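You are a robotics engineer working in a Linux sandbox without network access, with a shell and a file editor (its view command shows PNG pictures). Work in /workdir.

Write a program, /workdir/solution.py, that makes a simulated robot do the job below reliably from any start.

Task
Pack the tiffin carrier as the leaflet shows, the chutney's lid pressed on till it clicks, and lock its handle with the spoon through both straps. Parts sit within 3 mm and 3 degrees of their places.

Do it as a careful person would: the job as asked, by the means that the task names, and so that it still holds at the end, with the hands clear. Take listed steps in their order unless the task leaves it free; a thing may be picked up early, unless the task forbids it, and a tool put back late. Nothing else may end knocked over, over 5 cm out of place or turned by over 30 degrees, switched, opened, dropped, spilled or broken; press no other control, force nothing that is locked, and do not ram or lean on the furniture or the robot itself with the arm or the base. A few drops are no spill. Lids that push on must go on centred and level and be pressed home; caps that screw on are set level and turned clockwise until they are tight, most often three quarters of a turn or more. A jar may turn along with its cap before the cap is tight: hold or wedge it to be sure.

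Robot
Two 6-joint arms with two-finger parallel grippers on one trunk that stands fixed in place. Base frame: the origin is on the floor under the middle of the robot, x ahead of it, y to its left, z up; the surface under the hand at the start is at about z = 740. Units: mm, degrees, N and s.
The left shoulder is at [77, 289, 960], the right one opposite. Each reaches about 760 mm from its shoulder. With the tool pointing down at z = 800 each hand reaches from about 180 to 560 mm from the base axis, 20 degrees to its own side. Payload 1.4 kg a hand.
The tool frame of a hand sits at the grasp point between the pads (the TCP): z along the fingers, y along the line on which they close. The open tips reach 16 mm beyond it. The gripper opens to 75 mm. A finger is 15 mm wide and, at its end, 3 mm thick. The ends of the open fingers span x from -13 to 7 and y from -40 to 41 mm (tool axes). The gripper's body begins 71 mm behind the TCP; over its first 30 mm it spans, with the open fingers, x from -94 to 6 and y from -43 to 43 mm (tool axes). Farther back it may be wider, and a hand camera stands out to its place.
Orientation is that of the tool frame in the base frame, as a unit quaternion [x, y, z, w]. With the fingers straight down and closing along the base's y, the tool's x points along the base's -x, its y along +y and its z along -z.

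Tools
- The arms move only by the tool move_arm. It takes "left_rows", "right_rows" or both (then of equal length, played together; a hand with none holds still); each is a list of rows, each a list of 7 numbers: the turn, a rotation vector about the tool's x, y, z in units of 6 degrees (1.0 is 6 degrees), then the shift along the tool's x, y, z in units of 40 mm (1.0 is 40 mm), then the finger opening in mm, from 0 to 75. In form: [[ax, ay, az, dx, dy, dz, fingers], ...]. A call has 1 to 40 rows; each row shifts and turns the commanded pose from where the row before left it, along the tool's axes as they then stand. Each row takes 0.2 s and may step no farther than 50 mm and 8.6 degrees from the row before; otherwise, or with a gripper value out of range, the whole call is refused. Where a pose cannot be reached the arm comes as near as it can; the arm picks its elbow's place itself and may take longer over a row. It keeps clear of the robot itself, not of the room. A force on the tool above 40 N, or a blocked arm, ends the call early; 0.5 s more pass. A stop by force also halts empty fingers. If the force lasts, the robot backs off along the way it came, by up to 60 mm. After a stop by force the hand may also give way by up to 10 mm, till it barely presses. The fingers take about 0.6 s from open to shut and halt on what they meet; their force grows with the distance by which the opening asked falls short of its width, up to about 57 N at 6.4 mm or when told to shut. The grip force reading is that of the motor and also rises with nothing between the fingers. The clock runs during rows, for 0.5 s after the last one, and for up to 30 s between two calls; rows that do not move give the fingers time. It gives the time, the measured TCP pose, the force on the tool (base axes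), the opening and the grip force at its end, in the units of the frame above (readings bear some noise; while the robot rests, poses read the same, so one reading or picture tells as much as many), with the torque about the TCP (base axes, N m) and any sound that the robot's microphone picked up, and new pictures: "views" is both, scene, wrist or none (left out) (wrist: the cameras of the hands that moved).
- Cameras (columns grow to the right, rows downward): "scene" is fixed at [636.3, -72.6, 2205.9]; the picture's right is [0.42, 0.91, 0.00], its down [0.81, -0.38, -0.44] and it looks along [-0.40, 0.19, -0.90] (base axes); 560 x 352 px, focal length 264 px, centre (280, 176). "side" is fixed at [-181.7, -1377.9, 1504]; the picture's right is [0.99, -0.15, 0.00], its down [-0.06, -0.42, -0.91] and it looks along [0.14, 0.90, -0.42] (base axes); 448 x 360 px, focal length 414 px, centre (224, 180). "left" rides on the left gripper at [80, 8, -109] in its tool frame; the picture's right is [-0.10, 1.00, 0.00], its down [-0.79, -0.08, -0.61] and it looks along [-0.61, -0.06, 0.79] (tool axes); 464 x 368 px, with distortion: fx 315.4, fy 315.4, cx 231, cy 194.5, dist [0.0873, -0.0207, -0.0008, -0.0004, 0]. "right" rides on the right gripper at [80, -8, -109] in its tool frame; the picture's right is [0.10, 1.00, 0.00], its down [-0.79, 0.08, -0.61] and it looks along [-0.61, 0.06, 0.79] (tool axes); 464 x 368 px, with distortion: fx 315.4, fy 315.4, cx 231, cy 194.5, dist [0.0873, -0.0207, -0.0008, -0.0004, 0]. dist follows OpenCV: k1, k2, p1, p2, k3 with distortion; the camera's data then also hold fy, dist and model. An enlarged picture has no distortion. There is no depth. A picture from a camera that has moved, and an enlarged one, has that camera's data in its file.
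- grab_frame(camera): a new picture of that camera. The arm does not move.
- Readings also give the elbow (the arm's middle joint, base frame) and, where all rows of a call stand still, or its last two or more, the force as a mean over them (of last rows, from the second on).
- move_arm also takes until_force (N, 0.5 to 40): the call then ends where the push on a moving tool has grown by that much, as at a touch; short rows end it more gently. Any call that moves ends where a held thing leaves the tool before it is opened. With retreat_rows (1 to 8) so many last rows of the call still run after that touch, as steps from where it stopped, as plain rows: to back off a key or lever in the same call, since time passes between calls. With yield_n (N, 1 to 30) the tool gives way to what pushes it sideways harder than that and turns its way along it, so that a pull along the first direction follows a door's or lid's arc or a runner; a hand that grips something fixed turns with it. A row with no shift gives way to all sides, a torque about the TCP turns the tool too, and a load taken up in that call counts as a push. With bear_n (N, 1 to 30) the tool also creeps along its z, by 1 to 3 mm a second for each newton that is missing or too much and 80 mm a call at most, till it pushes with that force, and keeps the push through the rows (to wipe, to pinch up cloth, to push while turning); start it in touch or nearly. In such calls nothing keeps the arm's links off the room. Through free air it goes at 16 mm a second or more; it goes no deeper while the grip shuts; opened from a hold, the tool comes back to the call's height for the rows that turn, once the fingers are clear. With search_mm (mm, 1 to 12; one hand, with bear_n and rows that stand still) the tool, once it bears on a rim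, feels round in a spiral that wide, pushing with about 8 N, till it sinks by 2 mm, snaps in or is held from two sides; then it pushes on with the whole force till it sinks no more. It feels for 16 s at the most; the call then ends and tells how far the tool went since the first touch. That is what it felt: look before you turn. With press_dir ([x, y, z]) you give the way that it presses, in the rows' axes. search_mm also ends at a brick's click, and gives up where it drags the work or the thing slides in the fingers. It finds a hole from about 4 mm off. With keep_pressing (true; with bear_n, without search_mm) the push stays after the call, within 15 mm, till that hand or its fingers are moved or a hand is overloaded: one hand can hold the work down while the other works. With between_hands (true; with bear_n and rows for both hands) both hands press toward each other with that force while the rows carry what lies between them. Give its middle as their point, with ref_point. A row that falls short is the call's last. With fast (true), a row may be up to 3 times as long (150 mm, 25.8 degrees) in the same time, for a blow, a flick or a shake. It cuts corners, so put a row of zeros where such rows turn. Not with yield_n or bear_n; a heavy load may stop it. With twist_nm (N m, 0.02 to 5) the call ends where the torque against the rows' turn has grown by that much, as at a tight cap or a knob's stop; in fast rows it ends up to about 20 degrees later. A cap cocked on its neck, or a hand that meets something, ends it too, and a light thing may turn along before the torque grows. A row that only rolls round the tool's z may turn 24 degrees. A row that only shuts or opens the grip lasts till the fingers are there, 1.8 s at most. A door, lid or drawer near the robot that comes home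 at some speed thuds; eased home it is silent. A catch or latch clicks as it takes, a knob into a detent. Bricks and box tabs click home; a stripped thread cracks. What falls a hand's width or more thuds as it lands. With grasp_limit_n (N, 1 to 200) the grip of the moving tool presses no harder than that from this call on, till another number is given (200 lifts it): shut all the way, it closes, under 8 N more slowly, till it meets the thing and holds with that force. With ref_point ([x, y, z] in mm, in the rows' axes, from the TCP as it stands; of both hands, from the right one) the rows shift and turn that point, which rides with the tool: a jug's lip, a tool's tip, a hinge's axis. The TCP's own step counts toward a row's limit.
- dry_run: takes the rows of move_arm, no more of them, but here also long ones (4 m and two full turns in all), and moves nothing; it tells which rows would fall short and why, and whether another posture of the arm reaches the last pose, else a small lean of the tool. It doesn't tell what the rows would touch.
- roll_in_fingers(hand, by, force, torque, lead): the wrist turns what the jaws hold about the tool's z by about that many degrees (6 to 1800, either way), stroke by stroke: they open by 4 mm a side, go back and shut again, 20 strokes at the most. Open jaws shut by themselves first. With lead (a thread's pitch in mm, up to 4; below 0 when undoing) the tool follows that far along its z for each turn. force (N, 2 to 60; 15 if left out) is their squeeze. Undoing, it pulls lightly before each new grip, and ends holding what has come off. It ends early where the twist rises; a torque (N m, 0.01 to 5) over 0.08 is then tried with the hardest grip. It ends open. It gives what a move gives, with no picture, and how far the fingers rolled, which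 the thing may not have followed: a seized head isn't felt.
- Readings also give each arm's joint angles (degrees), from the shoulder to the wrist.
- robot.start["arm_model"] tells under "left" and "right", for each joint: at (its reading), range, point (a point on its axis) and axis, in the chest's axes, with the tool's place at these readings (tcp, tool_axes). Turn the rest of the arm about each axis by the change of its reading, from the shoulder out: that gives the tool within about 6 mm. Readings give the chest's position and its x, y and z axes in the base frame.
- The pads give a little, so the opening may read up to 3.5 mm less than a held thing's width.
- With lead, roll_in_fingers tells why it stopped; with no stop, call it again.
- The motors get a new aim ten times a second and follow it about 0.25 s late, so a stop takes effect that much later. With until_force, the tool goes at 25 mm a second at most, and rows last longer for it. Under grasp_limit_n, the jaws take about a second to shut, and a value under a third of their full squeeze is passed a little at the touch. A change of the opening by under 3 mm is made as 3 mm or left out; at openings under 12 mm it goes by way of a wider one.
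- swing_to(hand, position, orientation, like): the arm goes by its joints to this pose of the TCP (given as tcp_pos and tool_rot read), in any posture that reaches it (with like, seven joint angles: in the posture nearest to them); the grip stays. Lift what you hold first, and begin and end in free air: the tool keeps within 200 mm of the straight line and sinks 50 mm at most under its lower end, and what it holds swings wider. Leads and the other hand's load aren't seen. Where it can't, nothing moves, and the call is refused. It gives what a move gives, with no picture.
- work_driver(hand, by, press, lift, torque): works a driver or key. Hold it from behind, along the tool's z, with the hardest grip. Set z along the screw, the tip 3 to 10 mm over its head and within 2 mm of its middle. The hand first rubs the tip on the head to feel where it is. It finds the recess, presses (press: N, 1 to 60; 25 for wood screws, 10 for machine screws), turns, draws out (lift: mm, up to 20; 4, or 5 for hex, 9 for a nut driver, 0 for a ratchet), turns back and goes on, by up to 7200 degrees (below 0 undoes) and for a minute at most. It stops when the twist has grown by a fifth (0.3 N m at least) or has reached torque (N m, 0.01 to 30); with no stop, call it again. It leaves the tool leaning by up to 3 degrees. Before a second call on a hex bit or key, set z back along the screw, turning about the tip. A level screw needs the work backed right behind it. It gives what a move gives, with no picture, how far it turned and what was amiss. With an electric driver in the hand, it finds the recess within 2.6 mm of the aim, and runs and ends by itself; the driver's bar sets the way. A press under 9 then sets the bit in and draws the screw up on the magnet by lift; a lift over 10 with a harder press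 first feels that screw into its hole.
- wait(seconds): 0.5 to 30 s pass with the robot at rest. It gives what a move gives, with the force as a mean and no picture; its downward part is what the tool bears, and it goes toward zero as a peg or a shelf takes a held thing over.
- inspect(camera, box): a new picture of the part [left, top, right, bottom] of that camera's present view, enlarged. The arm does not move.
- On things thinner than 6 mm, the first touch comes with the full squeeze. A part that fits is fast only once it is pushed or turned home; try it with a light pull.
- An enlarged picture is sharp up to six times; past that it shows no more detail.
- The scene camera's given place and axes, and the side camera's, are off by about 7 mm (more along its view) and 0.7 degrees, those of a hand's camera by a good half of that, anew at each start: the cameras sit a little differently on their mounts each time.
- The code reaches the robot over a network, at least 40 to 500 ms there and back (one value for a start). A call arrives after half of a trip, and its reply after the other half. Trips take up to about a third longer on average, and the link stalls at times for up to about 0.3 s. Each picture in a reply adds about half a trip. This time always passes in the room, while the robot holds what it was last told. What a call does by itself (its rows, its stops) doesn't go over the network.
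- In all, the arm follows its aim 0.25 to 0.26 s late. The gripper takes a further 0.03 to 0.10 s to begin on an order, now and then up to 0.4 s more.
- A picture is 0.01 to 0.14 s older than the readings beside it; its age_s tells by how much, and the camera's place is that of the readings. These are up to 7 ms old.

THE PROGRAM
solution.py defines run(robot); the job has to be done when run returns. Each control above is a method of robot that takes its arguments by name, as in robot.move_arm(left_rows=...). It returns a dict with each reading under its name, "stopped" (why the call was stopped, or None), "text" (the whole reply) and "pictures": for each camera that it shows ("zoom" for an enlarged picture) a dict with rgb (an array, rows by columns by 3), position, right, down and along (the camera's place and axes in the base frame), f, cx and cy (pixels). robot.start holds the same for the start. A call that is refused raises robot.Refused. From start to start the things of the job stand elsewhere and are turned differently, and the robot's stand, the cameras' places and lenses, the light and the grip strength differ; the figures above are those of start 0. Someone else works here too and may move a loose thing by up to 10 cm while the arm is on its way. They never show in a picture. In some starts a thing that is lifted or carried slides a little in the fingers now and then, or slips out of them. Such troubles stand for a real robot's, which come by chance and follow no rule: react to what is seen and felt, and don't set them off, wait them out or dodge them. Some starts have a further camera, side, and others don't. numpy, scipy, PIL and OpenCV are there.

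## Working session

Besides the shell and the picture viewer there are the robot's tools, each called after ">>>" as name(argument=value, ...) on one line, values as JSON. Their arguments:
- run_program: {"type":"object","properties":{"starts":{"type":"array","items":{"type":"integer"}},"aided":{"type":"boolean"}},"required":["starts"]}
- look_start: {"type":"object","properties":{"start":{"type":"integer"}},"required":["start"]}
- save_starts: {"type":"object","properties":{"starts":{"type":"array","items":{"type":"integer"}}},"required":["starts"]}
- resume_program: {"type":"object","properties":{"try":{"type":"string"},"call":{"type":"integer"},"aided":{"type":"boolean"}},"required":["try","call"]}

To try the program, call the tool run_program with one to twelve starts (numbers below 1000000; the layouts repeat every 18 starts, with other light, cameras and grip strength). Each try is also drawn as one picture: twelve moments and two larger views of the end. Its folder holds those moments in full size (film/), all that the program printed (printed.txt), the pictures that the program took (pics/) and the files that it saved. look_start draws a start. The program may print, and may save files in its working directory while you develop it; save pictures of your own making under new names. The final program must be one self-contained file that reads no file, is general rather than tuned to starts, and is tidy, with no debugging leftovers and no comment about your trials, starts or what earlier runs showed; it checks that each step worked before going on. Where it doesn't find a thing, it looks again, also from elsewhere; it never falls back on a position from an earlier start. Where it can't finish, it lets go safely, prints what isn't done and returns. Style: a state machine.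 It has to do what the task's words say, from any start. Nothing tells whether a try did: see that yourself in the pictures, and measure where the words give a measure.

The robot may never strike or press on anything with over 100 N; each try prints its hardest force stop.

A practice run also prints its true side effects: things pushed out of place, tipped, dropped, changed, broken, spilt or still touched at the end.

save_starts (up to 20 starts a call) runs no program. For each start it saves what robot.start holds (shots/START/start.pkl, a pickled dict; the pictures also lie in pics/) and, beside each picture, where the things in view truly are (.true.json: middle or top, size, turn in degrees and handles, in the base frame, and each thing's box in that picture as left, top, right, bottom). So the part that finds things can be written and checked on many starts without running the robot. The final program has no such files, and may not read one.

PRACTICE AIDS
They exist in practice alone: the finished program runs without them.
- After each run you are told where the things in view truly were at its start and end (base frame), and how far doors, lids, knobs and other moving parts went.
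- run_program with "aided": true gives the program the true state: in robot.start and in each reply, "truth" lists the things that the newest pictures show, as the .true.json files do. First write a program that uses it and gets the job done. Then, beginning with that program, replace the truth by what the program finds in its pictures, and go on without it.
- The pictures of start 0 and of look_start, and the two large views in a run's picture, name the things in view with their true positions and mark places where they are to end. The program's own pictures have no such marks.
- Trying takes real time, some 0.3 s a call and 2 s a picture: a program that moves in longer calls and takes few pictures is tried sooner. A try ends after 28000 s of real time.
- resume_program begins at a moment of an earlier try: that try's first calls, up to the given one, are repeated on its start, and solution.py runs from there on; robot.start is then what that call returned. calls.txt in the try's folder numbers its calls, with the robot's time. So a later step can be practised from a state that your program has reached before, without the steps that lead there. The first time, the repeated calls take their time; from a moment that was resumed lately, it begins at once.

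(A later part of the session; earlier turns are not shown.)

```bash
cd /workdir; cat src/j_hands.py src/g_find.py
```

```text
# ----------------------------------------------------------------------------------------------
# Taking things up and putting them down, by the sight of the hand that does it
# ----------------------------------------------------------------------------------------------

class Lost(Setback):
    """A thing is not where it was."""

    def __init__(self, thing):
        super().__init__("the %s is not where it was" % thing.shape.name)
        self.thing = thing


def grazing(eye, point):
    """Whether an eye is too low over a point to tell how far away it is."""
    return unit(eye - point)[2] < 0.56


def refit(room, thing, views, spread, axes=None, original=None, scales=(1, 3)):
    """Measures a thing's pose anew, close to where it is thought to be and then in a wider range. False if it
    is hidden. Food may lie askew, but only its middle counts."""
    shape, others, fits = thing.shape, [other for other in room.things + room.loads() if other not in (thing, original)], []
    for scale in scales:
        askew = np.repeat([0, 8 * (shape.soft and scale > 1)], 3)
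        fits.append(Fit(shape, thing.pose, views, scale * np.array(spread) + askew, others, axes))
        if fits[0].seen < 0.11:
            return False
        if fits[-1].support > 0.85:
            break
    fit = fits[np.argmax([fit.support * (fit.seen >= 0.11) - 0.05 * scale for fit, scale in zip(fits, scales)])]
    if fit.support < 0.55:
        raise Lost(thing)
    fitted = shift(*transform(fit.pose, shape.middle) - thing.middle) @ thing.pose if shape.soft else fit.pose
    eye = views[0].pose[:3, 3]
    unsure = unit(eye - thing.middle) * (len(views) == 1 and not spread[3] and grazing(eye, thing.middle))
    thing.pose = shift(*unsure * (unsure @ (thing.pose - fitted)[:3, 3])) @ fitted
    return True


def enter(room, arm, way):
    """Brings the hand through free air to the first of some poses and then along the others."""
    room.travel(arm, arm.joints_for(way[0]))
    arm.way_back = way[:1]
    for tool in way[1:]:
        arm.glide(tool)
        arm.way_back.append(tool)


def leave(arm):
    """Takes the hand back into free air by the way it came."""
    if arm.way_back:
        arm.creep(arm.way_back.pop(), 30, 2.5, tries=1)
    while arm.way_back:
        arm.glide(arm.way_back.pop(), step=10)


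def seize(room, move):
    """Closes a hand on a thing, looking at it twice on the way."""
    arm, thing, grip = move.arm, move.thing, move.grip
    *way, tool = move.to_thing
    arm.fingers(move.opening)
    enter(room, arm, way)
    planned, back = thing.pose, unit((way[-1] - tool)[:3, 3])
    for distance in (30, 0):
        refit(room, thing, [arm.look_at(thing.skin)], [2.5, 2.5, 0.7, 0, 0, 0 if thing.shape in ROUND else 1.5])
        change = thing.pose @ inverse(planned)
        if length((change @ tool - tool)[:3, 3]) > 7:
            raise Setback("the %s has moved" % thing.shape.name)
        arm.way_back[-1], goal = change @ way[-1], change @ tool
        if not arm.creep(shift(*distance * back) @ goal, 16 + distance, 1.0, tries=4):
            raise Lost(thing)
    arm.settle(goal, 1.1, tries=5)
    if thing.shape.soft:
        arm.fingers(min(move.opening, grip.width + 3.5))
    arm.fingers(grip.hold, grip.force)
    if not grip.holds(arm):
        arm.fingers(move.opening)
        raise Lost(thing)
    arm.held, arm.grip = thing, grip
    arm.grasp = shift(*(inverse(arm.pose) @ goal)[:3, 3] * [1, 0, 1]) @ inverse(move.grasp)
    room.things.remove(thing)


def refit_load(room, arm, views, spread, scales=(1, 3)):
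    """Measures how the held thing lies between the pads, along which it may slide and turn."""
    shape = arm.held.shape
    squeezed = [[middle, (radii[0], arm.width / 2 + 0.4, radii[2])] for middle, radii in shape.balls]
    thing = Thing(Shape(shape.name, balls=squeezed, soft=True) if shape.soft else shape, arm.pose @ arm.grasp)
    refit(room, thing, views, spread, arm.pose, arm.held, scales)
    arm.grasp = inverse(arm.pose) @ thing.pose


def look_in_hand(room, arm, scales):
    view = arm.look_at(transform(arm.pose @ arm.grasp, arm.held.shape.skin))
    refit_load(room, arm, [view], arm.grip.slack, scales)


def hand_for(arm, place, planned):
    """The hand's pose that puts the held thing at a place, turned as planned as far as it may be."""
    shape, as_planned = arm.held.shape, planned @ arm.grasp
    if shape.soft:
        return shift(*transform(place, shape.middle) - transform(as_planned, shape.middle)) @ planned
    alike = turned_like(place, as_planned)
    if shape not in ROUND:
        alike = place @ upright(np.zeros(3), 180.0 * (place[:3, 0] @ as_planned[:3, 0] < 0))
    return alike @ inverse(arm.grasp)
# ----------------------------------------------------------------------------------------------
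# Finding things: patches of the right colour and size seen from above, then their outlines
# ----------------------------------------------------------------------------------------------

TABLE_TINT = (0, 0, -0.1), (0.09, 0.09, 0.35)
STEEL = (0.16, 0.05, 0.7), (0.09, 0.09, 0.45)
# For each shape: its tint with that tint's spread, and the height on it at which it shows.
COLOURS = {
    FRAME: (*STEEL, 3), TIN: (*STEEL, 47), LID: (*STEEL, 17), SPOON: (*STEEL, 2),
    HANDLE: ((0.12, 0.07, -0.55), (0.1, 0.1, 0.25), 38), REST: ((0.5, -0.3, -0.3), (0.15, 0.25, 0.45), 3),
    PADDU: ((0.64, -0.52, -0.4), (0.15, 0.22, 0.4), 13), IDLI: ((0.18, 0.04, 0.73), (0.08, 0.08, 0.28), 10),
    LADDU: ((0.41, -1.25, 0.33), (0.15, 0.55, 0.35), 15), CUP: ((-0.12, -0.88, 0.29), (0.08, 0.25, 0.3), 25),
    CAP: ((-0.65, -0.43, 0.46), (0.24, 0.14, 0.3), 11)}
CONTENTS = (CUP, CAP, PADDU, IDLI, LADDU)
ROUND = (TIN, LID, *CONTENTS)
WHOLE_TABLE = np.array([[150, -580], [880, 720]])
CELL = 3.0


def table_colour(views):
    spots = grid(np.arange(250, 650, 10), np.arange(-300, 500, 10), [TABLE_Z])
    pixels = [view.project(spots) for view in views]
    return np.median(np.vstack([sample(view.smooth, p[view.shows(p)]) for view, p in zip(views, pixels)]), axis=0)


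def likeness(colour, views, spots):
    """How well what is seen at some spots agrees with a colour, from 0 to 1."""
    tint, spread = colour[:2]
    total, count = np.zeros(len(spots)), np.full(len(spots), 1e-3)
    for view in views:
        forward, _, steepness = unit(view.pose[:3, 3] - spots).T
        past_stand = (spots[:, 0] - STAND_X) * steepness + (STAND_Z - spots[:, 2]) * forward > 0
        index = np.flatnonzero((steepness > 0.5) & past_stand)
        pixels = view.project(spots[index])
        seen = view.shows(pixels)
        index, weight = index[seen], steepness[index[seen]] ** 4
        total[index] += weight * np.exp(-0.5 * np.sum(((view.tints(pixels[seen]) - tint) / spread) ** 2, 1))
        count[index] += weight
    return total / count


def patches(shape, views, area, z):
    """Poses at which a shape would cover a patch of its colour, with their scores."""
    xs, ys = (np.arange(low, high, CELL) for low, high in np.clip(area, *WHOLE_TABLE).T)
    height = COLOURS[shape][2]
    field = likeness(COLOURS[shape], views, grid(xs, ys, [z + height])).reshape(len(xs), -1).astype(np.float32)
    steps = CELL * np.arange(-int(shape.radius / CELL) - 4, int(shape.radius / CELL) + 5)
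    cells, disc = grid(steps, steps, [height]), shape in ROUND or shape is FRAME
    yaws, scores = [0] if disc else np.arange(0, 360 if shape is SPOON else 180, 3), []
    for yaw in yaws:
        gaps = length(cells[:, :2]) - shape.radius if disc else shape.distance(cells @ turn(EZ, yaw))
        inside, beside = gaps < 0.5, (gaps > 2) & (gaps < 10)
        kernel = (inside / inside.sum() - beside / beside.sum()).reshape(len(steps), -1)
        scores.append(cv2.filter2D(field, -1, kernel, borderType=cv2.BORDER_CONSTANT))
    best, turns = np.max(scores, 0), np.argmax(scores, 0)
    peaks = 10 + np.argwhere(((best == ndimage.maximum_filter(best, 13)) & (best > 0.12))[10:-10, 10:-10])
    return [(best[i, j], upright([xs[i], ys[j], z], yaws[turns[i, j]])) for i, j in peaks]


def best_views(views, thing, count):
    points = transform(thing.pose, thing.shape.skin[::5])
    worth = [view.shows(view.project(points)).mean() ** 2 * unit(view.pose[:3, 3] - thing.middle)[2]
             / length(view.pose[:3, 3] - thing.middle) for view in views]
    return [views[i] for i in np.argsort(worth)[::-1][:count]]


def likely_poses(shape, views, others, area, levels=()):
    """The patches that none of the other things accounts for, the best first."""
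    levels = [TABLE_Z + 2, *levels] + [TABLE_Z + 15] * (shape is SPOON)
    free = [(score, guess) for z in levels for score, guess in patches(shape, views, area, z)
            if not any(overlap(Thing(shape, guess), thing) for thing in others)]
    return sorted(free, key=lambda patch: -patch[0])


def find(shape, views, others, count=1, area=WHOLE_TABLE, near=None, levels=(), least=1.17):
    """Up to so many things of a shape that are none of the others, and not far from a place."""
    rated = []
    for score, guess in likely_poses(shape, views, others, area, levels)[:count + 5]:
        chosen = best_views(views, Thing(shape, guess), 6)
        tilt = 0.8 * (shape is SPOON)
        spread = [3, 3, 2.5, tilt, tilt, 0 if shape in ROUND else 2]
        if shape is FRAME:
            guess = with_straps(Fit(FRAME_FOOT, guess, chosen, spread).pose, chosen)
        fit = Fit(shape, guess, chosen, spread, others)
        far = 0 if near is None else np.clip((length(fit.pose[:3, 3] - near) - 480) / 150, 0, 0.4)
        merit = fit.support + score - far
        if fit.support > 0.75 and fit.seen > 0.4 and merit > least:
            rated.append((merit + fit.support, Thing(shape, fit.pose)))
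    things = []
    for _, thing in sorted(rated, key=lambda item: -item[0]):
        if not any(overlap(thing, other) for other in things):
            things.append(thing)
    return things[:count]


def overlap(thing, other):
    fits_in = other.shape in (TIN, LID, FRAME) and thing.shape in CONTENTS
    if fits_in or {thing.shape, other.shape} == {SPOON, REST}:
        return False
    return min(other.distance(thing.pose[:3, 3]), thing.distance(other.pose[:3, 3])) < 8


def with_straps(foot, views):
    """The pose of the frame, given that of its round foot: turned so that its straps lie on edges."""
    def on_edges(at):
        return EdgeProfiles(STRAP_EDGES, at, views, np.zeros(6), at, (), 0).nearest(np.zeros(7), 2.5)[1].sum()

    return max((foot @ upright([0, 0, 0], yaw) for yaw in range(0, 180, 2)), key=on_edges)


def find_carrier(rim_height, views, others, area):
    """The pose of the frame, from the ring of edges that the uppermost rim on it makes."""
    xs, ys = (np.arange(low, high, 1.5) for low, high in np.transpose(area))
    spots, field = grid(xs, ys, [TABLE_Z + rim_height]), 0
    for view in views:
        slope = np.sqrt(sum(np.sum(d**2, -1) for d in np.gradient(view.smooth, axis=(0, 1)))) / view.grain
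        field += sample(np.float32(slope**2 / (slope**2 + 9)), view.project(spots)) * view.shows(view.project(spots))
    ring = np.float32(np.abs(1.5 * np.hypot(*np.ogrid[-45:46, -45:46]) - 59) < 2)
    scores = cv2.filter2D(np.float32(field).reshape(len(xs), -1), -1, ring - ring.mean(), borderType=cv2.BORDER_CONSTANT)
    peaks = np.flatnonzero(scores == ndimage.maximum_filter(scores, 13))
    for x, y, _ in spots[peaks[np.argsort(-scores.flat[peaks])[:8]]]:
        stack = Thing(Shape("stack", rings=[(0, 58, 0, rim_height)]), shift(x, y, TABLE_Z))
        if not any(overlap(stack, other) for other in others):
            fit = Fit(FRAME, with_straps(stack.pose, views), views, [2, 2, 1, 0, 0, 2], [stack, *others])
            if fit.support > 0.75 and fit.seen > 0.3:
                return fit.pose
    return None


def levelling(things):
    """The small correction of the calibrated frame that puts the things' feet on the table."""
    feet = np.array([thing.pose[:3, 3] for thing in things if not thing.shape.soft and thing.shape is not SPOON])
    middle = feet.mean(0)
    spots = feet[:, :2] - middle[:2]
    slope = np.linalg.solve(spots.T @ spots + 60**2 * np.eye(2), spots.T @ feet[:, 2])
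    return pose(from_rotvec(np.degrees([-slope[1], slope[0], 0])), [*middle[:2], TABLE_Z]) @ shift(*-middle)


def find_leaflet(points, rng):
    """The leaflet's stand, from the features that lie in a plane leaning away from the robot."""
    points = points[np.all((points > [500, -600, TABLE_Z + 5]) & (points < [1200, 600, 1100]), axis=1)]
    a, b, c = points[rng.integers(0, len(points), (3, 300))]
    normals = unit(np.cross(b - a, c - a))
    inside = np.abs(np.einsum("nij,nj->ni", points - a[:, None], normals)) < 3
    sheet = points[inside[np.argmax(inside.sum(1) * (np.abs(normals[:, 0]) > 0.3))]]
    normal = np.linalg.svd(sheet - sheet.mean(0), full_matrices=False)[2][2]
    normal = normal * np.sign(normal[2])
    across = unit(np.cross(EZ, normal))
    at = pose(np.c_[across, np.cross(normal, across), normal], sheet.mean(0))
    low, high = np.percentile(transform(inverse(at), sheet), [0.5, 99.5], axis=0)
    return Thing(Shape("leaflet", boxes=[[low - [35, 80, 60], high + [35, 35, 0]]]), at)


def bare_spots(views, things):
    """Spots where nothing but known things stands, with the radius that is flat there."""
    xs, ys = (np.arange(low, high, 5) for low, high in WHOLE_TABLE.T)
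    spots = grid(xs, ys, [TABLE_Z])
    steel = [thing for thing in things if thing.shape in (TIN, LID, HANDLE, CUP, CAP)]
    bare = (likeness(TABLE_TINT, views, spots) > 0.4) | (gap_to(steel, spots, 20) < 15)
    bare = ndimage.median_filter(bare.reshape(len(xs), -1), 3)
    radii = 5 * ndimage.distance_transform_edt(np.pad(bare, 1))[1:-1, 1:-1]
    table = np.c_[spots, radii.ravel()].reshape(len(xs), -1, 4)[::4, ::4].reshape(-1, 4)
    spots = np.vstack([table] + [[*thing.pose[:3, 3], 32] for thing in things if thing.shape.soft])
    return spots[:, :3], spots[:, 3]
```

```bash
cd /workdir; cat src/h_room.py
```

```text
# ----------------------------------------------------------------------------------------------
# The room: clearances, routes and viewpoints
# ----------------------------------------------------------------------------------------------

LIFT = 55 * EZ
FROM_ABOVE, FROM_BESIDE = 0.8, 0.4   # sines of the angles at which a camera looks down
PARKED = np.array([-25.0, -10, 90, 60, 90, 0])
UNSURVEYED = Shape("unsurveyed space", boxes=[[(150, -900, 900), (900, 900, 915)], [(650, -900, 900), (660, 900, 1030)],
                                              [(300, 660, 900), (900, 900, 990)]])
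NEIGHBOURS = Shape("things beside the job", boxes=[[(330, 5, 0), (1200, 900, 100)], [(330, 80, 0), (1200, 900, 250)]])
ROOM_FOR_HAND = Shape("hand", boxes=[[(-105, -70, -170), (120, 70, -45)], [(-70, -60, -45), (20, 60, 25)]])


class Room:
    """What is known to stand on the table, and how the arms get past it."""

    def __init__(self, arms):
        self.arms, self.things, self.frame, self.bare = arms, [], None, None
        self.fixtures = [STAND, Thing(UNSURVEYED, np.eye(4))]
        self.floor, self.left_edge = UNSURVEYED.boxes[0][1, 2], 0.0
        self.rng = np.random.default_rng(0)
        arms[0].twin, arms[1].twin = arms[::-1]

    def add(self, things):
        """Notes things of the job. Others are taken to stand beyond the leftmost of them."""
        self.things += things
        self.left_edge = max(self.left_edge, *(thing.skin[:, 1].max() for thing in things))
        self.fixtures[2:] = [Thing(NEIGHBOURS, shift(0, self.left_edge, TABLE_Z))]

    @contextmanager
    def keeping_above(self, height):
        """Within this, the hands reckon with unknown things of some height."""
        self.floor += height
        try:
            yield
        finally:
            self.floor -= height

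    def on_carrier(self, at):
        return length((at - self.frame.pose)[:2, 3]) < 55

    def way_off(self, shape, at):
        """The straight move that frees a thing from where it sits."""
        if not self.on_carrier(at):
            return LIFT
        if shape is SPOON:
            return (180 - (at - self.frame.pose)[:3, 3] @ at[:3, 0]) * at[:3, 0]
        if shape in (TIN, LID, HANDLE):
            return (self.frame.pose[2, 3] + FRAME.top + 12 - at[2, 3]) * EZ
        return 35 * EZ if shape is CAP else LIFT

    def letting_go(self, shape, place, tools):
        """Where a hand opens that has a thing at its place in these poses. Fingers have no room beside food
        that is all the way down in a tin, so they open with their tips just above where its middle will be."""
        falls = transform(place, shape.middle)[2] + 6 - transform(tools, FINGER[0, 0] * EZ)[..., 2:]
        return pose(at=np.maximum(falls, 2) * EZ) @ tools if shape.soft and self.on_carrier(place) else tools

    def loads(self):
        """The things in the hands, where they now are."""
        for arm in self.arms:
            if arm.held:
                arm.held.pose = arm.pose @ arm.grasp
        return [arm.held for arm in self.arms if arm.held]

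    def body_of(self, arm, hand=ROOM_FOR_HAND):
        """An arm as things that are in the other one's way."""
        joints = arm.chain.frames(arm.q)[1]
        links = Shape("arm", rods=[[a, b, 55] for a, b in itertools.pairwise(joints[:4])],
                      balls=[[p, (70, 70, 70)] for p in joints[2:5]])
        held = [Thing(arm.held.shape, arm.pose @ arm.grasp)] if arm.held else []
        return [Thing(links, np.eye(4)), Thing(hand, arm.pose), *held]

    def screening(self, arm):
        """The parts of the robot that may be in the way of an arm's camera."""
        return [STAND, *self.body_of(arm.twin, Hand(arm.twin.width))[:2]]

    def clearance(self, tools, opening, without=None, held=None, most=12):
        """How far the hand at these poses, with a thing held in its frame, stays from the things."""
        things = [thing for thing in self.things if thing is not without]
        skin = np.vstack([np.zeros((0, 3))] + [thing.skin for thing in things])
        gaps = gap_to(things, transform(tools, finger_corners(opening)[:, :3].reshape(-1, 3)), most).min(1)
        for first in range(0, len(tools), 100):
            local = transform(inverse(tools[first:first + 100]), skin)
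            i, j = np.nonzero(np.all(np.abs(local - [8, 0, -92]) < np.add([102, 64, 108], most), axis=-1))
            np.minimum.at(gaps, first + i, Hand(opening).distance(local[i, j]))
            if held and things:
                gaps[first:first + 100] = np.minimum(gaps[first:first + 100], gap_to([held], local, most).min(1))
        return gaps

    def off_walls(self, tools, opening, without):
        """Whether the fingertips at these poses neither meet a tin's wall nor have it between them."""
        tins = [thing for thing in self.things if thing.shape is TIN and thing is not without]
        span = grid(FINGER[0, 1:3], np.linspace(-1, 1, 20) * (opening / 2 + FINGER[0, 4]), FINGER[0, :1])
        return gap_to(tins, transform(tools, span), 1).min(1) > 0.7

    def elbow_room(self, arm, q, opening, held=None, most=40):
        """How far the arm in these postures stays from the fixtures, the other arm and its own shoulder,
        and how far its forearm stays from the things."""
        tools, joints, _ = arm.chain.frames(arm.link_angles(q))
        load = [transform(held.pose, held.shape.skin[::3])] if held else []
        points = transform(tools, np.vstack([hand_points(opening), *load]))
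        motor = 1.6 * joints[:, 4:5] - 0.6 * transform(tools, [WRIST])
        forearm = np.concatenate([np.linspace(joints[:, 2], joints[:, 3], 7, axis=1), motor], 1)
        own = np.concatenate([joints[:, :1] - 20 * EZ, np.linspace(joints[:, 1], joints[:, 2], 7, axis=1)], 1)
        around_it = self.fixtures + self.body_of(arm.twin)
        return np.min([gap_to(around_it, points, most).min(1),
                       gap_to(around_it + self.things, forearm, most + 42).min(1) - 42,
                       length(points[:, :, None] - own[:, None]).min((1, 2)) - 45], axis=0)

    def leeway(self, arm, q, most=40):
        """How far the arm in these postures, as it now is, stays from everything."""
        opening, tools = max(arm.width, arm.opening), arm.pose_at(q)
        held = arm.held and Thing(arm.held.shape, arm.grasp)
        points = np.vstack([hand_points(opening), *([transform(held.pose, held.shape.skin)] if held else [])])
        return np.min([self.elbow_room(arm, q, opening, held, most), self.clearance(tools, opening, None, held, most),
                       transform(tools, points)[..., 2].min(1) - self.floor], axis=0)

    def postures(self, arm, count):
        """Random postures with the hand over the table."""
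        q = self.rng.uniform([-45, -50, 45, -75, 25, -105], [95, 70, 160, 80, 155, 105], (count, 6))
        tools = arm.chain.forward(q)
        x, y, z = tools[:, :3, 3].T
        return q[(x > 190) & (np.abs(y) < 620) & (z > 955) & (z < 1200) & (tools[:, 2, 2] < 0.3)]

    def risks(self, arm, q):
        """Weights of postures, so that things are carried low and well inside the table's edges."""
        spots = arm.chain.forward(q)[:, :3, 3]
        return 1 + bool(arm.held) * (edge_risk(spots) + np.maximum(0, spots[:, 2] - 800) / 100)

    def route(self, arm, goal):
        """The shortest way to a posture that keeps well clear of everything, of some random ones and of
        those that begin back along the arm's trail."""
        ends = np.array([arm.q, goal])
        raised = [[q] + [r for r in arm.joints_for(pose(at=np.outer([50, 110], EZ)) @ arm.pose_at(q))
                         if arm.margin(r) > 0] + [q - [0, 12, 0, 0, 0, 0]] for q in ends]
        routes = [[a, b] for a in raised[0] for b in raised[1]]
        for a, b in routes * 14:
            via = (a + b) / 2 + self.rng.normal(size=6) * self.rng.uniform(0, 1) * [25, 20, 20, 15, 10, 20]
            via[1] -= self.rng.uniform(0, 25)
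            if arm.margin(via) > 0:
                routes.append([a, via, b])
        routes += [[*arm.trail[:count + 1], b] for count in range(len(arm.trail)) for b in raised[1]]
        vias, brimful = self.postures(arm, 1200), arm.held and arm.held.shape is CUP
        if brimful:
            cups = arm.pose_at(vias) @ arm.grasp
            vias = arm.joints_for(upright(cups[:, :3, 3], heading_of(cups[:, :3, 0])) @ inverse(arm.grasp))
        routes += [[via] for via in vias[arm.margin(vias) > 0]]
        at_ends = self.leeway(arm, ends) - 1.5
        paths = [joint_path([ends[0], *vias, goal], np.clip(at_ends.min() / 6, 0.8, 2.5)) for vias in routes]
        lengths = [length(np.diff(path, axis=0) * [1, 1, 0.7, 0.4, 0.4, 0.2]) @ self.risks(arm, path[1:]) for path in paths]
        for wanted, most_tilt in ((30, 14), (16, 25)):
            for i in np.argsort(lengths):
                tools = arm.pose_at(paths[i])
                if brimful and tilt_of(tools @ arm.grasp).max() > most_tilt:
                    continue
                gone = np.abs(paths[i][:, None] - ends).max(-1)
                needed = np.minimum(wanted, (at_ends + 0.5 * gone).min(1))
                if all(np.all(self.leeway(arm, paths[i][k::4]) >= needed[k::4]) for k in range(4)):
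                    return [q for q in routes[i] if np.abs(q - ends).max(1).min() > 0] + [goal]
        raise Setback("no free way for the %s arm" % arm.side)

    def travel(self, arm, goal):
        if np.abs(goal - arm.q).max() > 1:
            route = self.route(arm, goal)
            arm.trail = [*route[-2::-1], arm.q, *arm.trail][:10]
            arm.swing(*route, step=3 if arm.held else 5)

    def park(self):
        for arm in self.arms:
            if not arm.held:
                self.travel(arm, PARKED)

    def viewpoint(self, arm, points, eyes, steepness):
        """A posture, and its worth, from which the camera sees points well and not as from other eyes."""
        middle, count = points.mean(0), 4000
        nearest = np.clip(3.4 * length(points - middle).max(), 200, 360)
        ways = unit(self.rng.normal(size=(count, 3)) + 1.6 * steepness * EZ)
        ranges = nearest + self.rng.exponential(70, count)
        sideways = unit(np.cross(ways, self.rng.normal(size=(count, 3))))
        rots = np.stack([sideways, np.cross(sideways, ways), -ways], -1) @ turn(EX, -15)
        cameras = pose(rots, middle + ranges[:, None] * ways)
        q = arm.joints_for(cameras @ inverse(arm.mount), rounds=3)
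        worth = -ranges / 400 - 3 * (ways[:, 2] - steepness) ** 2 - np.abs(q - arm.q).max(1) / 400
        for eye in eyes:
            worth -= 1.5 * np.clip(ways @ unit(eye - middle), 0, 1) ** 4
        index = np.flatnonzero(arm.margin(q) > 3)
        index = index[np.argsort(-worth[index])[:400]]
        index = index[self.leeway(arm, q[index]) > 25][:40] if len(index) else index
        if not len(index):
            return None, -np.inf
        hiding, some = self.things + self.loads() + self.screening(arm), thinned(points, 40)
        seen = [in_sight(hiding, some, camera[:3, 3]) & in_picture(camera, some) for camera in cameras[index]]
        worth = worth[index] + 3 * np.mean(seen, axis=1)
        return q[index[worth.argmax()]], worth.max()

    def sighting(self, arm, tool, points):
        """A posture with the hand close to a pose, and turned like it, whose camera sees some points."""
        steps = np.arange(-140, 141, 28)
        offsets = grid(steps, steps, [0, 35, 70, 120])
        tools, points = pose(at=offsets) @ tool, thinned(points, 40)
        local, eye = transform(inverse(tools), points), arm.mount[:3, 3]
        x, y, z = np.moveaxis(transform(inverse(arm.mount), local), -1, 0)
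        seen = (np.abs(x) < 0.68 * z) & (y > -0.56 * z) & (y < 0.3 * z)
        for reach in range(80, 150, 4):
            seen[seen] = Hand(arm.width).distance(eye + reach * unit(local[seen] - eye)) > 2
        if arm.held:
            seen[seen] = in_sight([Thing(arm.held.shape, arm.grasp)], local[seen], eye)
        worth = np.minimum(seen.mean(1), 0.85) - length(offsets) / 450
        q = arm.joints_for(tools)
        index = np.flatnonzero(arm.margin(q) > 1)
        index = index[np.argsort(-worth[index])[:120]]
        index = index[self.leeway(arm, q[index]) > 14]
        if not len(index):
            raise Setback("the %s hand cannot get a view there" % arm.side)
        return q[index[0]]

    def look(self, arm, points):
        view = arm.look_at(points)
        view.screening = self.screening(arm)
        return view

    def views_of(self, points, *steepnesses):
        """Pictures of some points from different sides, taken by whichever hands are empty."""
        views = []
        for _ in range(len(steepnesses) + 3):
            eyes, steepness = [view.pose[:3, 3] for view in views], steepnesses[len(views)]
            options = [(*self.viewpoint(arm, points, eyes, steepness), arm) for arm in self.arms if not arm.held]
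            q, _, arm = max(options, key=lambda option: option[1])
            if q is not None:
                with suppress(Setback):
                    self.travel(arm, q)
                    views.append(self.look(arm, points))
            if len(views) == len(steepnesses):
                return views
        raise Setback("no hand can get a view")

    def tour(self, with_leaflet):
        """Pictures of the whole table."""
        views = []
        for arm in self.arms:
            self.park()
            for q in [] if arm.held else self.survey_postures(arm, with_leaflet):
                with suppress(Setback):
                    self.travel(arm, q)
                    views.append(arm.look())
        self.park()
        return views

    def survey_postures(self, arm, with_leaflet):
        """Postures from which the camera sees the arm's side of the table a few times over, and
        others, as unlike as can be, from which it sees the print of the leaflet behind the things."""
        q = self.postures(arm, 16000)
        q = q[self.leeway(arm, q) > 35]
        cameras = arm.pose_at(q) @ arm.mount
        table = grid(np.arange(170, 790, 40), arm.sign * np.arange(-80, 680, 40), [TABLE_Z])
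        ways = table - cameras[:, None, :3, 3]
        worth = in_picture(cameras, table) * unit(ways)[..., 2] ** 2 / np.maximum(length(ways), 330) ** 2
        worth /= worth.max(0) + 1e-12
        chosen, seen = [], np.zeros(len(table))
        for _ in range(13):
            chosen.append(np.argmax(np.sqrt(worth) @ (seen + 0.15) ** -2))
            seen += worth[chosen[-1]]
        backdrop = grid([800], np.arange(-150, 351, 50), [820, 880, 940])
        facing = np.flatnonzero(in_picture(cameras, backdrop).mean(1) > 0.6)
        for _ in range(12 * with_leaflet):
            unlike = length(((q[facing, None] - q[chosen[12:]]) / q[facing].std(0))).min(1)
            chosen.append(facing[unlike.argmax()])
        tour = [arm.q]
        while chosen:
            tour.append(q[chosen.pop(np.abs(q[chosen] - tour[-1]).max(1).argmin())])
        return tour[1:]


def edge_risk(spots):
    """Grows toward the table's near edges, over which a thing could roll."""
    return np.maximum(0, np.maximum(290 - spots[:, 0], -230 - spots[:, 1])) / 25


def in_picture(cameras, points):
    """Whether hand cameras at these poses show the points beyond their open fingers."""
    x, y, z = np.moveaxis(transform(inverse(cameras), points), -1, 0)
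    return (y > -0.56 * z) & (np.abs(x) < 0.67 * z) & ((y < -0.15 * z) | (np.abs(x) < 0.22 * z) & (y < 0.3 * z))
```

```bash
cd /workdir; cat src/c_arm.py; cat src/bb_parts.py; cat dev/t45.py
```

```text
# ----------------------------------------------------------------------------------------------
# Arms
# ----------------------------------------------------------------------------------------------

JOINTS = [0, 1, 3, 4, 5, 6]                                  # the third reading is no real joint
FRICTION_LAG = np.array([0.24, 0.27, 0.2, 0.27, 0.33, 0.3])  # degrees that a joint trails its aim
LOADED_LAG = np.array([0, 0.05, 0.05, 0.2, 0.4, 0])          # further degrees for each N m on it
GEAR_PLAY = np.array([0.16, 0.03, 0.015, 0.02, 0.05, 0.04])  # degrees that a link trails its motor
DROOP = np.array([0, 0, 0, 0.09, 0.06, 0.01])                # degrees of play that weight takes up
FLEX = np.array([0, 0.04, 0.055, 0.25, 0.66, 0.48])          # degrees per N m behind the motor
MOST_BASE_ERROR = 8.0                                        # degrees that it amounts to in a joint
STIFFNESS = np.array([1.4, 1.4, 1.4, 0.175, 0.175, 0.175])   # N m per degree of the motors' springs
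AIM_JITTER = np.repeat([0.7, 0.12], 3)                       # scatter of the tool's aim in each row
AIM_DOUBT = np.repeat([2.0, 0.35], 3)                        # how well it is known after a stop
LINK_MASSES = (1.47, 0.98, 0.47, 0.4, 0.65)


class Chain:
    """Kinematics of one arm: base swivel, three parallel hinges, wrist swivel and roll."""

    def __init__(self, model, chest):
        self.zero = np.array(model["at"])[JOINTS]
        self.limits = np.array(model["range"])[JOINTS]
        self.points = np.array(model["point"])[JOINTS] + chest
        self.axes = unit(np.array(model["axis"])[JOINTS])
        rot = Rotation.from_matrix(np.transpose(model["tool_axes"])).as_matrix()
        self.tool = pose(rot, np.array(model["tcp"]) + chest)
        square = np.array([0.0, 0, 90, 90, 90, 0])
        self.tool, self.points, self.axes = self.frames(square)
        self.zero = square

    def frames(self, q):
        """Tool pose, and a point and the axis of each joint."""
        m, points, axes = np.broadcast_to(np.eye(4), q.shape[:-1] + (4, 4)), [], []
        for i, (point, axis) in enumerate(zip(self.points, self.axes)):
            points.append(transform(m, point))
            axes.append(m[..., :3, :3] @ axis)
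            rot = turn(axis, q[..., i] - self.zero[i])
            m = m @ pose(rot, point - rot @ point)
        return m @ self.tool, np.stack(points, -2), np.stack(axes, -2)

    def forward(self, q):
        return self.frames(q)[0]

    def jacobian(self, q, point):
        """Shift of a point on the hand, and the hand's turn, per degree of each joint."""
        _, points, axes = self.frames(q)
        return np.swapaxes(np.concatenate([np.radians(np.cross(axes, point - points)), axes], -1), -1, -2)

    def backward(self, tool):
        """Joint angles with the elbow up; nan where the arm is too short."""
        base, shoulder, elbow, hinge, swivel, roll = self.points
        centre = np.array([roll[0], roll[1], swivel[2]])
        wrist = transform(tool, transform(inverse(self.tool), centre))
        azimuth = heading_of(wrist - base)
        rot = turn(EZ, -azimuth) @ tool[..., :3, :3] @ self.tool[:3, :3].T
        lean = np.arctan2(rot[..., 0, 2], rot[..., 2, 2])
        side = -np.degrees(np.arcsin(np.clip(rot[..., 1, 2], -1, 1)))
        spin = np.degrees(np.arctan2(rot[..., 1, 0], rot[..., 1, 1]))
        drop = hinge[2] - centre[2]
        out = length((wrist - base)[..., :2]) + drop * np.sin(lean) - (shoulder[0] - base[0])
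        up = wrist[..., 2] + drop * np.cos(lean) - shoulder[2]
        upper, fore, span = length(elbow - shoulder), length(hinge - elbow), np.hypot(out, up)
        with np.errstate(invalid="ignore"):
            lift = np.arctan2(out, up) - np.arccos((upper**2 + span**2 - fore**2) / (2 * upper * span))
            bend = np.arccos((span**2 - upper**2 - fore**2) / (2 * upper * fore))
        bend = bend - np.arctan2(*(hinge - elbow)[[0, 2]])
        angles = [azimuth * np.sign(self.axes[0, 2]), np.degrees(lift), np.degrees(bend),
                  np.degrees(lean - lift - bend), side * np.sign(self.axes[4, 0]),
                  spin * np.sign(self.axes[5, 2])]
        return self.zero + np.stack(angles, -1)

    def weight_torques(self, q):
        tool, points, axes = self.frames(q)
        middles = (points[..., 1:3, :] + points[..., 2:4, :]) / 2
        hand = transform(tool, [-35, 0, -100])
        centres = [middles[..., 0, :], middles[..., 1, :], points[..., 4, :], points[..., 5, :], hand]
        torques = np.zeros(q.shape)
        for link, (mass, centre) in enumerate(zip(LINK_MASSES, centres), 2):
            lever = np.cross(axes, centre[..., None, :] - points)[..., 2] / 1000
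            torques[..., :link] -= 9.81 * mass * lever[..., :link]
        return torques


class Arm:
    """One arm. Its poses are true ones: the calibration is applied to the motors' readings."""

    def __init__(self, robot, side):
        self.robot, self.side = robot, side
        self.sign = 1 if side == "left" else -1
        model = robot.start["arm_model"][side]
        self.chain = Chain(model, np.round(robot.start["chest position"]))
        self.q = np.array(model["at"])[JOINTS]
        self.read_mount = inverse(self.chain.forward(self.q)) @ camera_pose(robot.start["pictures"][side])
        self.mount = self.read_mount.copy()
        self.offsets, self.base_error, self.flex = np.zeros(6), np.zeros(6), FLEX.copy()
        self.play, self.levelling = np.zeros(6), np.eye(4)
        self.aim, self.lag, self.load = self.q.copy(), FRICTION_LAG.copy(), 0.0
        self.doubt = np.diag(np.r_[AIM_DOUBT, np.full(6, 0.06), 0] ** 2)
        self.opening, self.way_back, self.trail = 75.0, [], []
        self.twin, self.held, self.grip, self.grasp = None, None, None, None
        self.read(robot.start)
        self.first_view = View(self, robot.start["pictures"][side])

    # Readings

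    def read(self, reply):
        """Takes in a reply; the rounded joint angles are sharpened with the tool's pose."""
        q = np.array(reply[self.side + "_joint angles"])[JOINTS]
        rot = Rotation.from_quat(reply[self.side + "_tool_rot"]).as_matrix()
        tool = pose(rot, reply[self.side + "_tcp_pos"])
        weights = np.array([0.3, 0.3, 0.3, 0.6, 0.6, 0.6])
        jac = self.chain.jacobian(q, tool[:3, 3]) * weights[:, None]
        miss = twist_between(self.chain.forward(q), tool) * weights
        q = q + np.linalg.solve(jac.T @ jac + np.eye(6), jac.T @ miss)
        self.play = np.clip(self.play - (q - self.q), -GEAR_PLAY, GEAR_PLAY)
        self.q = q
        self.width, self.reply = reply[self.side + "_gripper_width"], reply

    def link_angles(self, q, play=0.0):
        """The true angles behind the motors' readings."""
        torques = self.chain.weight_torques(q)
        base = np.linalg.solve(self.chain.jacobian(q, self.chain.points[0]), self.base_error)
        base /= np.maximum(1, np.abs(base).max(-1, keepdims=True) / MOST_BASE_ERROR)
        return q + self.offsets + base + self.flex * torques + DROOP * np.tanh(torques / 0.02) + play

    def pose_at(self, q, play=0.0):
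        return self.levelling @ self.chain.forward(self.link_angles(q, play))

    @property
    def pose(self):
        return self.pose_at(self.q, self.play)

    def margin(self, q):
        """Degrees left to the nearest end of a motor's or a link's range, or to a nearly straight elbow."""
        angles, (low, high) = np.array([q, self.link_angles(q)]), self.chain.limits.T
        room = np.minimum(angles - low, high - angles).min((0, -1))
        return np.nan_to_num(np.minimum(room, (q[..., 2] - 32) / 2), nan=-99)

    def joints_for(self, tool, rounds=5):
        links = self.chain.backward(inverse(self.levelling) @ tool)
        q = links - self.offsets
        for _ in range(rounds):
            q = q + links - self.link_angles(q)
        return q

    # Motion

    def send(self, aims, **options):
        """Plays joint aims as rows of move_arm."""
        tools = self.chain.forward(np.vstack([self.aim, aims]))
        steps = inverse(tools[:-1]) @ tools[1:]
        rows = np.c_[to_rotvec(steps[:, :3, :3]) / 6, steps[:, :3, 3] / 40,
                     np.full(len(steps), self.opening)]
        for first in range(0, len(rows), 40):
            chunk = {self.side + "_rows": rows[first:first + 40].tolist()}
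            leaning = "leant on" in self.reply["text"]
            self.read(self.robot.move_arm(**chunk, **options))
            self.twin.read(self.reply)
            self.aim = aims[first:first + 40][-1].copy()
            if self.reply["stopped"] or "out of reach" in self.reply["text"]:
                for arm in (self, self.twin):
                    arm.aim = arm.q.copy()
                    arm.doubt[:6, :6] += np.diag(AIM_DOUBT**2)
                raise Setback("the %s arm was stopped: %s" % (self.side, self.reply["stopped"] or "out of reach"))
            if "leant on" in self.reply["text"] and not leaning:
                raise Setback("the %s arm touches something" % self.side)
            if self.held and not self.grip.holds(self):
                raise Setback("the %s has slipped out of the fingers" % self.held.shape.name)

    def sag(self, q):
        """Degrees by which each joint gives way for a newton of load."""
        return np.degrees(self.chain.jacobian(q, self.chain.forward(q)[:3, 3])[2]) / 1000 / STIFFNESS

    def jitter(self):
        """Covariance of where the joints come to rest after a move."""
        by_aim = np.linalg.inv(self.chain.jacobian(self.q, self.chain.forward(self.q)[:3, 3])) * AIM_JITTER
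        return by_aim @ by_aim.T + 0.08**2 * np.eye(6)

    def follow(self, path):
        """Moves through joint angles, aiming ahead of each moving joint by its friction lag."""
        start = self.q
        moves = np.diff(np.vstack([start, path]), axis=0)
        ways = np.sign(moves) * (np.abs(moves).sum(0) > 0.03)
        lags = self.lag + LOADED_LAG * np.abs(self.chain.weight_torques(path))
        aims = np.clip(path + ways * lags + self.load * self.sag(path[-1]), *(self.chain.limits + [1, -1]).T)
        aims = in_rows(self.chain, np.vstack([self.aim, aims]))
        self.send(np.vstack([aims, aims[-1] + 0.003, aims[-1]]))
        self.learn(ways[-1], lags[-1], self.q - start)
        self.play = np.where(np.abs(moves[-1]) > 2 * GEAR_PLAY, -GEAR_PLAY * ways[-1], self.play)

    def learn(self, ways, lags, moved):
        """Kalman update, from the joints that were to move, of the commanded pose (which the robot
        does not tell), of the friction lags and of the load."""
        used, sag, jitter = np.flatnonzero(ways), self.sag(self.q), self.jitter()
        by_aim = np.linalg.inv(self.chain.jacobian(self.q, np.array([400, 0, 800])))
        effect = np.c_[by_aim, np.diag(ways), sag]
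        self.doubt += np.diag(np.r_[AIM_DOUBT / 35, np.full(6, 0.002), 0] ** 2)
        spread = effect @ self.doubt @ effect.T + jitter
        usual = np.sqrt(np.diag(spread))
        surprise = self.aim - self.q - self.load * sag - ways * (lags - 0.5 * usual * (np.abs(moved) < 0.04))
        if not self.way_back and length((surprise / usual)[used]) > 6:
            self.aim = self.aim - surprise
            self.doubt[:6, :6] += np.diag(AIM_DOUBT**2)
            return
        gain = self.doubt @ effect[used].T @ np.linalg.inv(spread[np.ix_(used, used)])
        change = gain @ np.clip(surprise, -2 * usual, 2 * usual)[used]
        self.doubt -= gain @ effect[used] @ self.doubt
        self.aim, self.lag, self.load = self.aim - by_aim @ change[:6], self.lag + change[6:12], self.load + change[12]

    def correction(self, miss, point, weights):
        """The joint step against a miss that moves only those joints which are worth their jitter."""
        links, jitter = self.link_angles(self.q), self.jitter()
        gearing = (self.link_angles(self.q + np.eye(6)) - links).T
        jac = weights @ self.chain.jacobian(links, transform(self.pose, point)) @ gearing
        best, step = np.inf, np.zeros(6)
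        for used in grid(*[(0, 1)] * 6)[1:]:
            part = jac * used
            trial = np.linalg.solve(part.T @ part + 1e-3 * np.eye(6), part.T @ miss)
            cost = np.sum((miss - part @ trial) ** 2) + 0.5 * np.trace(part @ jitter @ part.T)
            if cost < best:
                best, step = cost, trial
        return step + np.where(step != 0, self.play + GEAR_PLAY * np.sign(step), 0)

    def settle(self, goal, within, point=(0, 0, 0), tries=14, loose=np.zeros(3)):
        """Brings a point of the hand to its goal by small corrections. A miss in the loose direction counts less."""
        ref, weights = pose(at=point), np.diag([1, 1, 1, 1.2, 1.2, 1.2])
        weights[:3, :3] -= 0.6 * np.outer(loose, loose)
        for attempt in range(tries):
            miss = weights @ twist_between(self.pose @ ref, goal @ ref)
            if max(length(miss[:3]), 0.7 * length(miss[3:])) < within * (1 + 0.04 * attempt):
                break
            self.follow((self.q + self.correction(miss, point, weights))[None])

    def glide(self, goal, step=15.0):
        """Moves the hand along a straight line."""
        start = self.pose
        twist = twist_between(start, goal)
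        count = int(max(length(twist[:3]) / step, length(twist[3:]) / 4)) + 1
        path = self.joints_for(nudged(start, np.linspace(0, 1, count + 1)[1:, None] * twist))
        if self.margin(path).min() < -4:
            raise Setback("the %s arm cannot reach there" % self.side)
        travel = path[-1] - self.q - self.play
        still = np.abs(path - self.q - self.play).max(0) < 0.12
        self.follow(np.where(still, self.q, path + GEAR_PLAY * np.sign(travel)))

    def creep(self, goal, stride, within, point=(0, 0, 0), tries=3):
        """Moves a point of the hand along a straight line, bringing it back into line after each
        stride. False if something bars the way."""
        travel = (goal - self.pose)[:3, 3]
        way = travel / max(length(travel), 8)
        for share in np.linspace(1, 0, int(length(travel) / stride) + 2)[1:]:
            stop = shift(*-share * travel) @ goal
            self.glide(stop, step=5)
            reached = self.pose
            self.settle(stop, within, point, tries, way)
            if min(transform(stop - [reached, self.pose], point) @ way) > 4:
                return False
        return True

    def swing(self, *postures, step=5.0):
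        """Moves along straight lines in joint space."""
        self.follow(joint_path([self.q, *postures], step)[1:])

    def bear(self, rest, point, force):
        """From joint angles at which a point of the hand touches something, winds up the joints'
        springs so that the point pushes with a force."""
        jac = self.chain.jacobian(self.link_angles(rest), transform(self.pose_at(rest), point))
        aim = rest + np.degrees(jac[:3]).T @ force / 1000 / STIFFNESS
        self.send(in_rows(self.chain, np.linspace(self.aim, aim, 6)[[0, 1, 2, 3, 4, 5, 5, 5]]))

    def fingers(self, opening, force=200):
        """Moves the fingers, with the joints' springs let down so that friction holds the arm still."""
        self.opening = float(np.clip(opening, 0, 75))
        for _ in range(3):
            rest = self.q + self.load / 2 * self.sag(self.q)
            with suppress(Setback):
                self.send(in_rows(self.chain, np.array([self.aim] + 5 * [rest])), grasp_limit_n=force)
                break
        self.load = self.doubt[12] = self.doubt[:, 12] = 0.0
        self.doubt[12, 12] = 1.0

    # Camera

    def look(self):
        return View(self, self.robot.grab_frame(camera=self.side)["pictures"][self.side])

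    def look_at(self, points):
        """An enlarged picture of some points, with at most four pixels to the millimetre."""
        first, size = self.first_view, np.array(self.first_view.rgb.shape[1::-1])
        local = transform(inverse(self.pose @ self.mount), points)
        pixels = np.clip(first.project(transform(first.pose, local)), 0, size)
        share = max(((np.ptp(pixels, axis=0) + 44) / size).max(), first.focal / (4 * length(local).mean()))
        half = size * np.clip(share, 0.18, 1) / 2
        middle = np.clip((pixels.min(0) + pixels.max(0)) / 2, half, size - half)
        box = np.rint([*(middle - half), *(middle + half)]).astype(int).tolist()
        return View(self, self.robot.inspect(camera=self.side, box=box)["pictures"]["zoom"])


def joint_path(postures, step):
    parts = [np.asarray(postures[0], float)[None]]
    for a, b in itertools.pairwise(np.asarray(postures, float)):
        parts.append(np.linspace(a, b, int(np.abs(b - a).max() / step) + 2)[1:])
    return np.vstack(parts)


def in_rows(chain, aims):
    """Subdivides joint aims so that no step is too long for a row. The first aim is left out."""
    tools = chain.forward(aims)
    steps = inverse(tools[:-1]) @ tools[1:]
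    counts = np.maximum(length(steps[:, :3, 3]) / 42, length(to_rotvec(steps[:, :3, :3])) / 7.5)
    return np.vstack([np.linspace(a, b, int(n) + 2)[1:] for a, b, n in zip(aims, aims[1:], counts)])


def rectangle(x0, x1, half_width, z):
    return [(x0, -half_width, z), (x1, -half_width, z), (x1, half_width, z), (x0, half_width, z), (x0, -half_width, z)]


def strap_face(x):
    side = [(x, 11, 8), (x, 11, 140), (x, 11, 161.3), (x, 6, 168)]
    hole = [(x, -6.2, 150), (x, -6.2, 158), (x, 6.2, 158), (x, 6.2, 150), (x, -6.2, 150)]
    return [side + [(x, -y, z) for x, y, z in side[::-1]], hole]


FRAME = Shape("frame", rings=[(0, 65, 0, 3), (58, 61, 2, 7)],
              boxes=both_ends([[(62.2, -11, 0), (64.8, 11, 150)], [(62.2, -11, 150), (64.8, -6.2, 161.3)],
                               [(62.2, 6.2, 150), (64.8, 11, 161.3)], [(62.2, -8, 158), (64.8, 8, 165)],
                               [(62.2, -6, 165), (64.8, 6, 168)]]),
              circles=[(65, 3)], lines=both_ends(strap_face(62.2) + strap_face(64.8)))
FRAME_FOOT = Shape("frame's foot", rings=FRAME.rings, circles=[(65, 3), (61, 7), (58, 7)])
STRAP_EDGES = Shape("straps", rings=FRAME.rings, lines=both_ends(strap_face(63.5)), spacing=6)
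TIN = Shape("tin", rings=[(0, 56.2, 0, 5), (57.2, 60, 5.6, 46.8)], circles=[(59.4, 47), (57.8, 47), (60, 5.6)])
LID = Shape("lid", rings=[(0, 56.2, 0, 5), (57.2, 60, 5.6, 16.8)], circles=[(59.4, 17), (57.8, 17), (60, 5.6)])
CUP = Shape("chutney cup", rings=[(0, 19, 0, 2.2), (0, 22, 2.2, 25), (20.8, 22, 25, 27.6)],
            circles=[(22, 27.6), (20.8, 27.6), (22, 2.2)])
CAP = Shape("chutney lid", rings=[(0, 23.3, 0, 11.4), (23, 24, 0, 10.6), (24, 24.8, 0, 2)],
            circles=[(24, 10.8), (24.8, 0.2)])
PADDU = Shape("paddu", balls=[[(0, 0, 13), (19.75, 19.75, 14.5)]], soft=True)
IDLI = Shape("idli", balls=[[(0, 0, 10), (22.9, 22.9, 11.2)]], soft=True)
LADDU = Shape("laddu", balls=[[(0, 0, 15), (16.7, 16.7, 16.7)]], soft=True)
HANDLE = Shape("handle",
               boxes=[[(-60.2, -17, 0), (60.2, 17, 3)]] + both_ends([
                   [(66.8, -17, 0), (74.5, 17, 3)], [(60.2, 12.4, 0), (66.8, 17, 3)], [(60.2, -17, 0), (66.8, -12.4, 3)]]),
               rods=[[(-38, 0, 38), (38, 0, 38), 9]] + both_ends(
                   [[end, (39.7, 0.9 * y, 22), 2] for y in (-11.5, 11.5) for end in ((40, y, 3), (37, 0, 36))]),
               lines=[rectangle(-74.5, 74.5, 17, 3)] + both_ends([rectangle(60.2, 66.8, 12.4, 3)]))
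# The spoon's origin is the point of its shaft that ends up over the middle of the carrier.
SHAFT = [(81, 4), (-43, 4), (-83, 4), (-90, 1.5)]
SPOON = Shape("spoon", boxes=[[(-83, -4, 0), (81, 4, 3)], [(-90, -1.5, 0), (-83, 1.5, 3)],
                              [(84, -8, -1), (117, 8, 2.9)], [(91, -12, -4), (110, 12, 2.9)]],
              lines=[[(x, y, z) for x, y in SHAFT] + [(x, -y, z) for x, y in SHAFT[::-1]] for z in (0.3, 3)]
              + [around(24)[1:] * [-20.3, 14, 0] + [100.3, 0, 3]])
REST = Shape("spoon rest", boxes=[[(-49, -18, 0), (49, 18, 4)]] + both_ends([[(49, -20, 0), (59, 20, 15)]]),
             lines=both_ends([rectangle(49, 59, 20, 15)]) + [[(-49, y, 4), (49, y, 4)] for y in (-18, 18)])

STAND_X, STAND_Z = 152, 872
STAND = Thing(Shape("robot's stand", boxes=[[(-90, -450, 812), (STAND_X, 450, STAND_Z)]],
                    rods=[[(-70, 0, STAND_Z), (-70, 0, 1500), 45]]), np.eye(4))
WRIST = (-44, 0, -171)
PALM = Shape("palm and camera", boxes=[[(-94, -43, -63), (8, 43, -101)], [(-44, -18, -112), (80, 18, -135)]],
             rods=[[(-44, 0, -100), (-44, 0, -200), 33], [(87, -28, -119), (87, 28, -119), 23]])
# Sections of a finger: z, x of its back and front, y of its pad and outside from the pad's end.
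FINGER = np.array([[16, -6, 6.3, 0, 2], [0, -20, 6.5, 0, 5], [-9, -28, 6.8, 0, 6.5], [-20, -38, 7.2, 0.6, 11],
                   [-30, -47, 7.6, 1.2, 15.5], [-40, -59, 8, 1.8, 20], [-48, -76, 8.4, 2.4, 23.5],
                   [-53, -94, 8.6, 2.7, 26], [-70, -94, 9, 3, 26]])


def finger_corners(opening):
    """Corners by finger, section and corner."""
    z, back, front, pad, outside = FINGER.T
    corners = np.stack([np.c_[x, y + opening / 2, z] for x, y in
                        [(back, pad), (front, pad), (front, outside), (back, outside)]], 1)
    return np.array([corners, corners * [1, -1, 1]])


class Hand:
    """The shape of a hand in its tool frame."""
    middle, size = np.array([8.0, 0, -92]), 165

    def __init__(self, opening):
        self.opening = opening

    def distance(self, points):
        x, y, z = np.moveaxis(points, -1, 0)
        back, front, pad, outside = (np.interp(-z, -FINGER[:, 0], column) for column in FINGER.T[1:])
        y = np.abs(y) - self.opening / 2
        fingers = beyond(np.maximum(0.75 * (back - x), x - front), np.maximum(pad - y, 0.95 * (y - outside)),
                         np.maximum(z - FINGER[0, 0], FINGER[-1, 0] - z))
        return np.minimum(fingers, PALM.distance(points))


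def hand_points(opening):
    """A coarse cloud of points on the hand."""
    return np.vstack([grid([-94, -43, 8], [-43, 0, 43], [-63, -101, -150]), grid([-80, -10], [-35, 35], [-200]),
                      grid([70, 104], [-28, 28], [-102, -136]), finger_corners(opening)[:, [0, 2, 4, 7, 8]].reshape(-1, 3)])


from dv import *
import re
# food pushed against the wall: which nudges remain?
for r in sys.argv[1:]:
    tr=open(rundir(r)+'/trace.txt').read().split('\n');done=set()
    for i,l in enumerate(tr):
        if '== PLACED' in l:
            p,_=load_state(rundir(r)+'/state%04d_choose.pkl'%int(l.split()[0]))
            t=p.packed.get(p.number)
            if not t.shape.soft or p.number in done: continue
            done.add(p.number)
            for a in p.arms: a.q=PARKED.copy()
            c=p.base(p.number).pose[:3,3];v=(t.pose[:3,3]-c)*[1,1,0];t.pose=shift(*unit(v)*(57.2-.97*t.shape.radius)-v)@t.pose
            m=p.planner.nudging(t);out=''
            if hasattr(p.planner,'pushing'):
                t0=time.time();k=p.planner.pushing(t,p.target());out='| push %s %.0fs'%(k and (k.arm.side[0],hpr(k.to_thing[-1]),'m%.1f'%k.merit,'tip %.1f'%(transform(k.to_thing[-1],16*EZ)-t.middle)[2]),time.time()-t0)
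            print(r[-2:],p.number,t.shape.name,'dir %.0f'%heading_of(v),m and (m.arm.side[0],hpr(m.to_thing[-1]),'m%.1f'%m.merit),out,flush=True)
```

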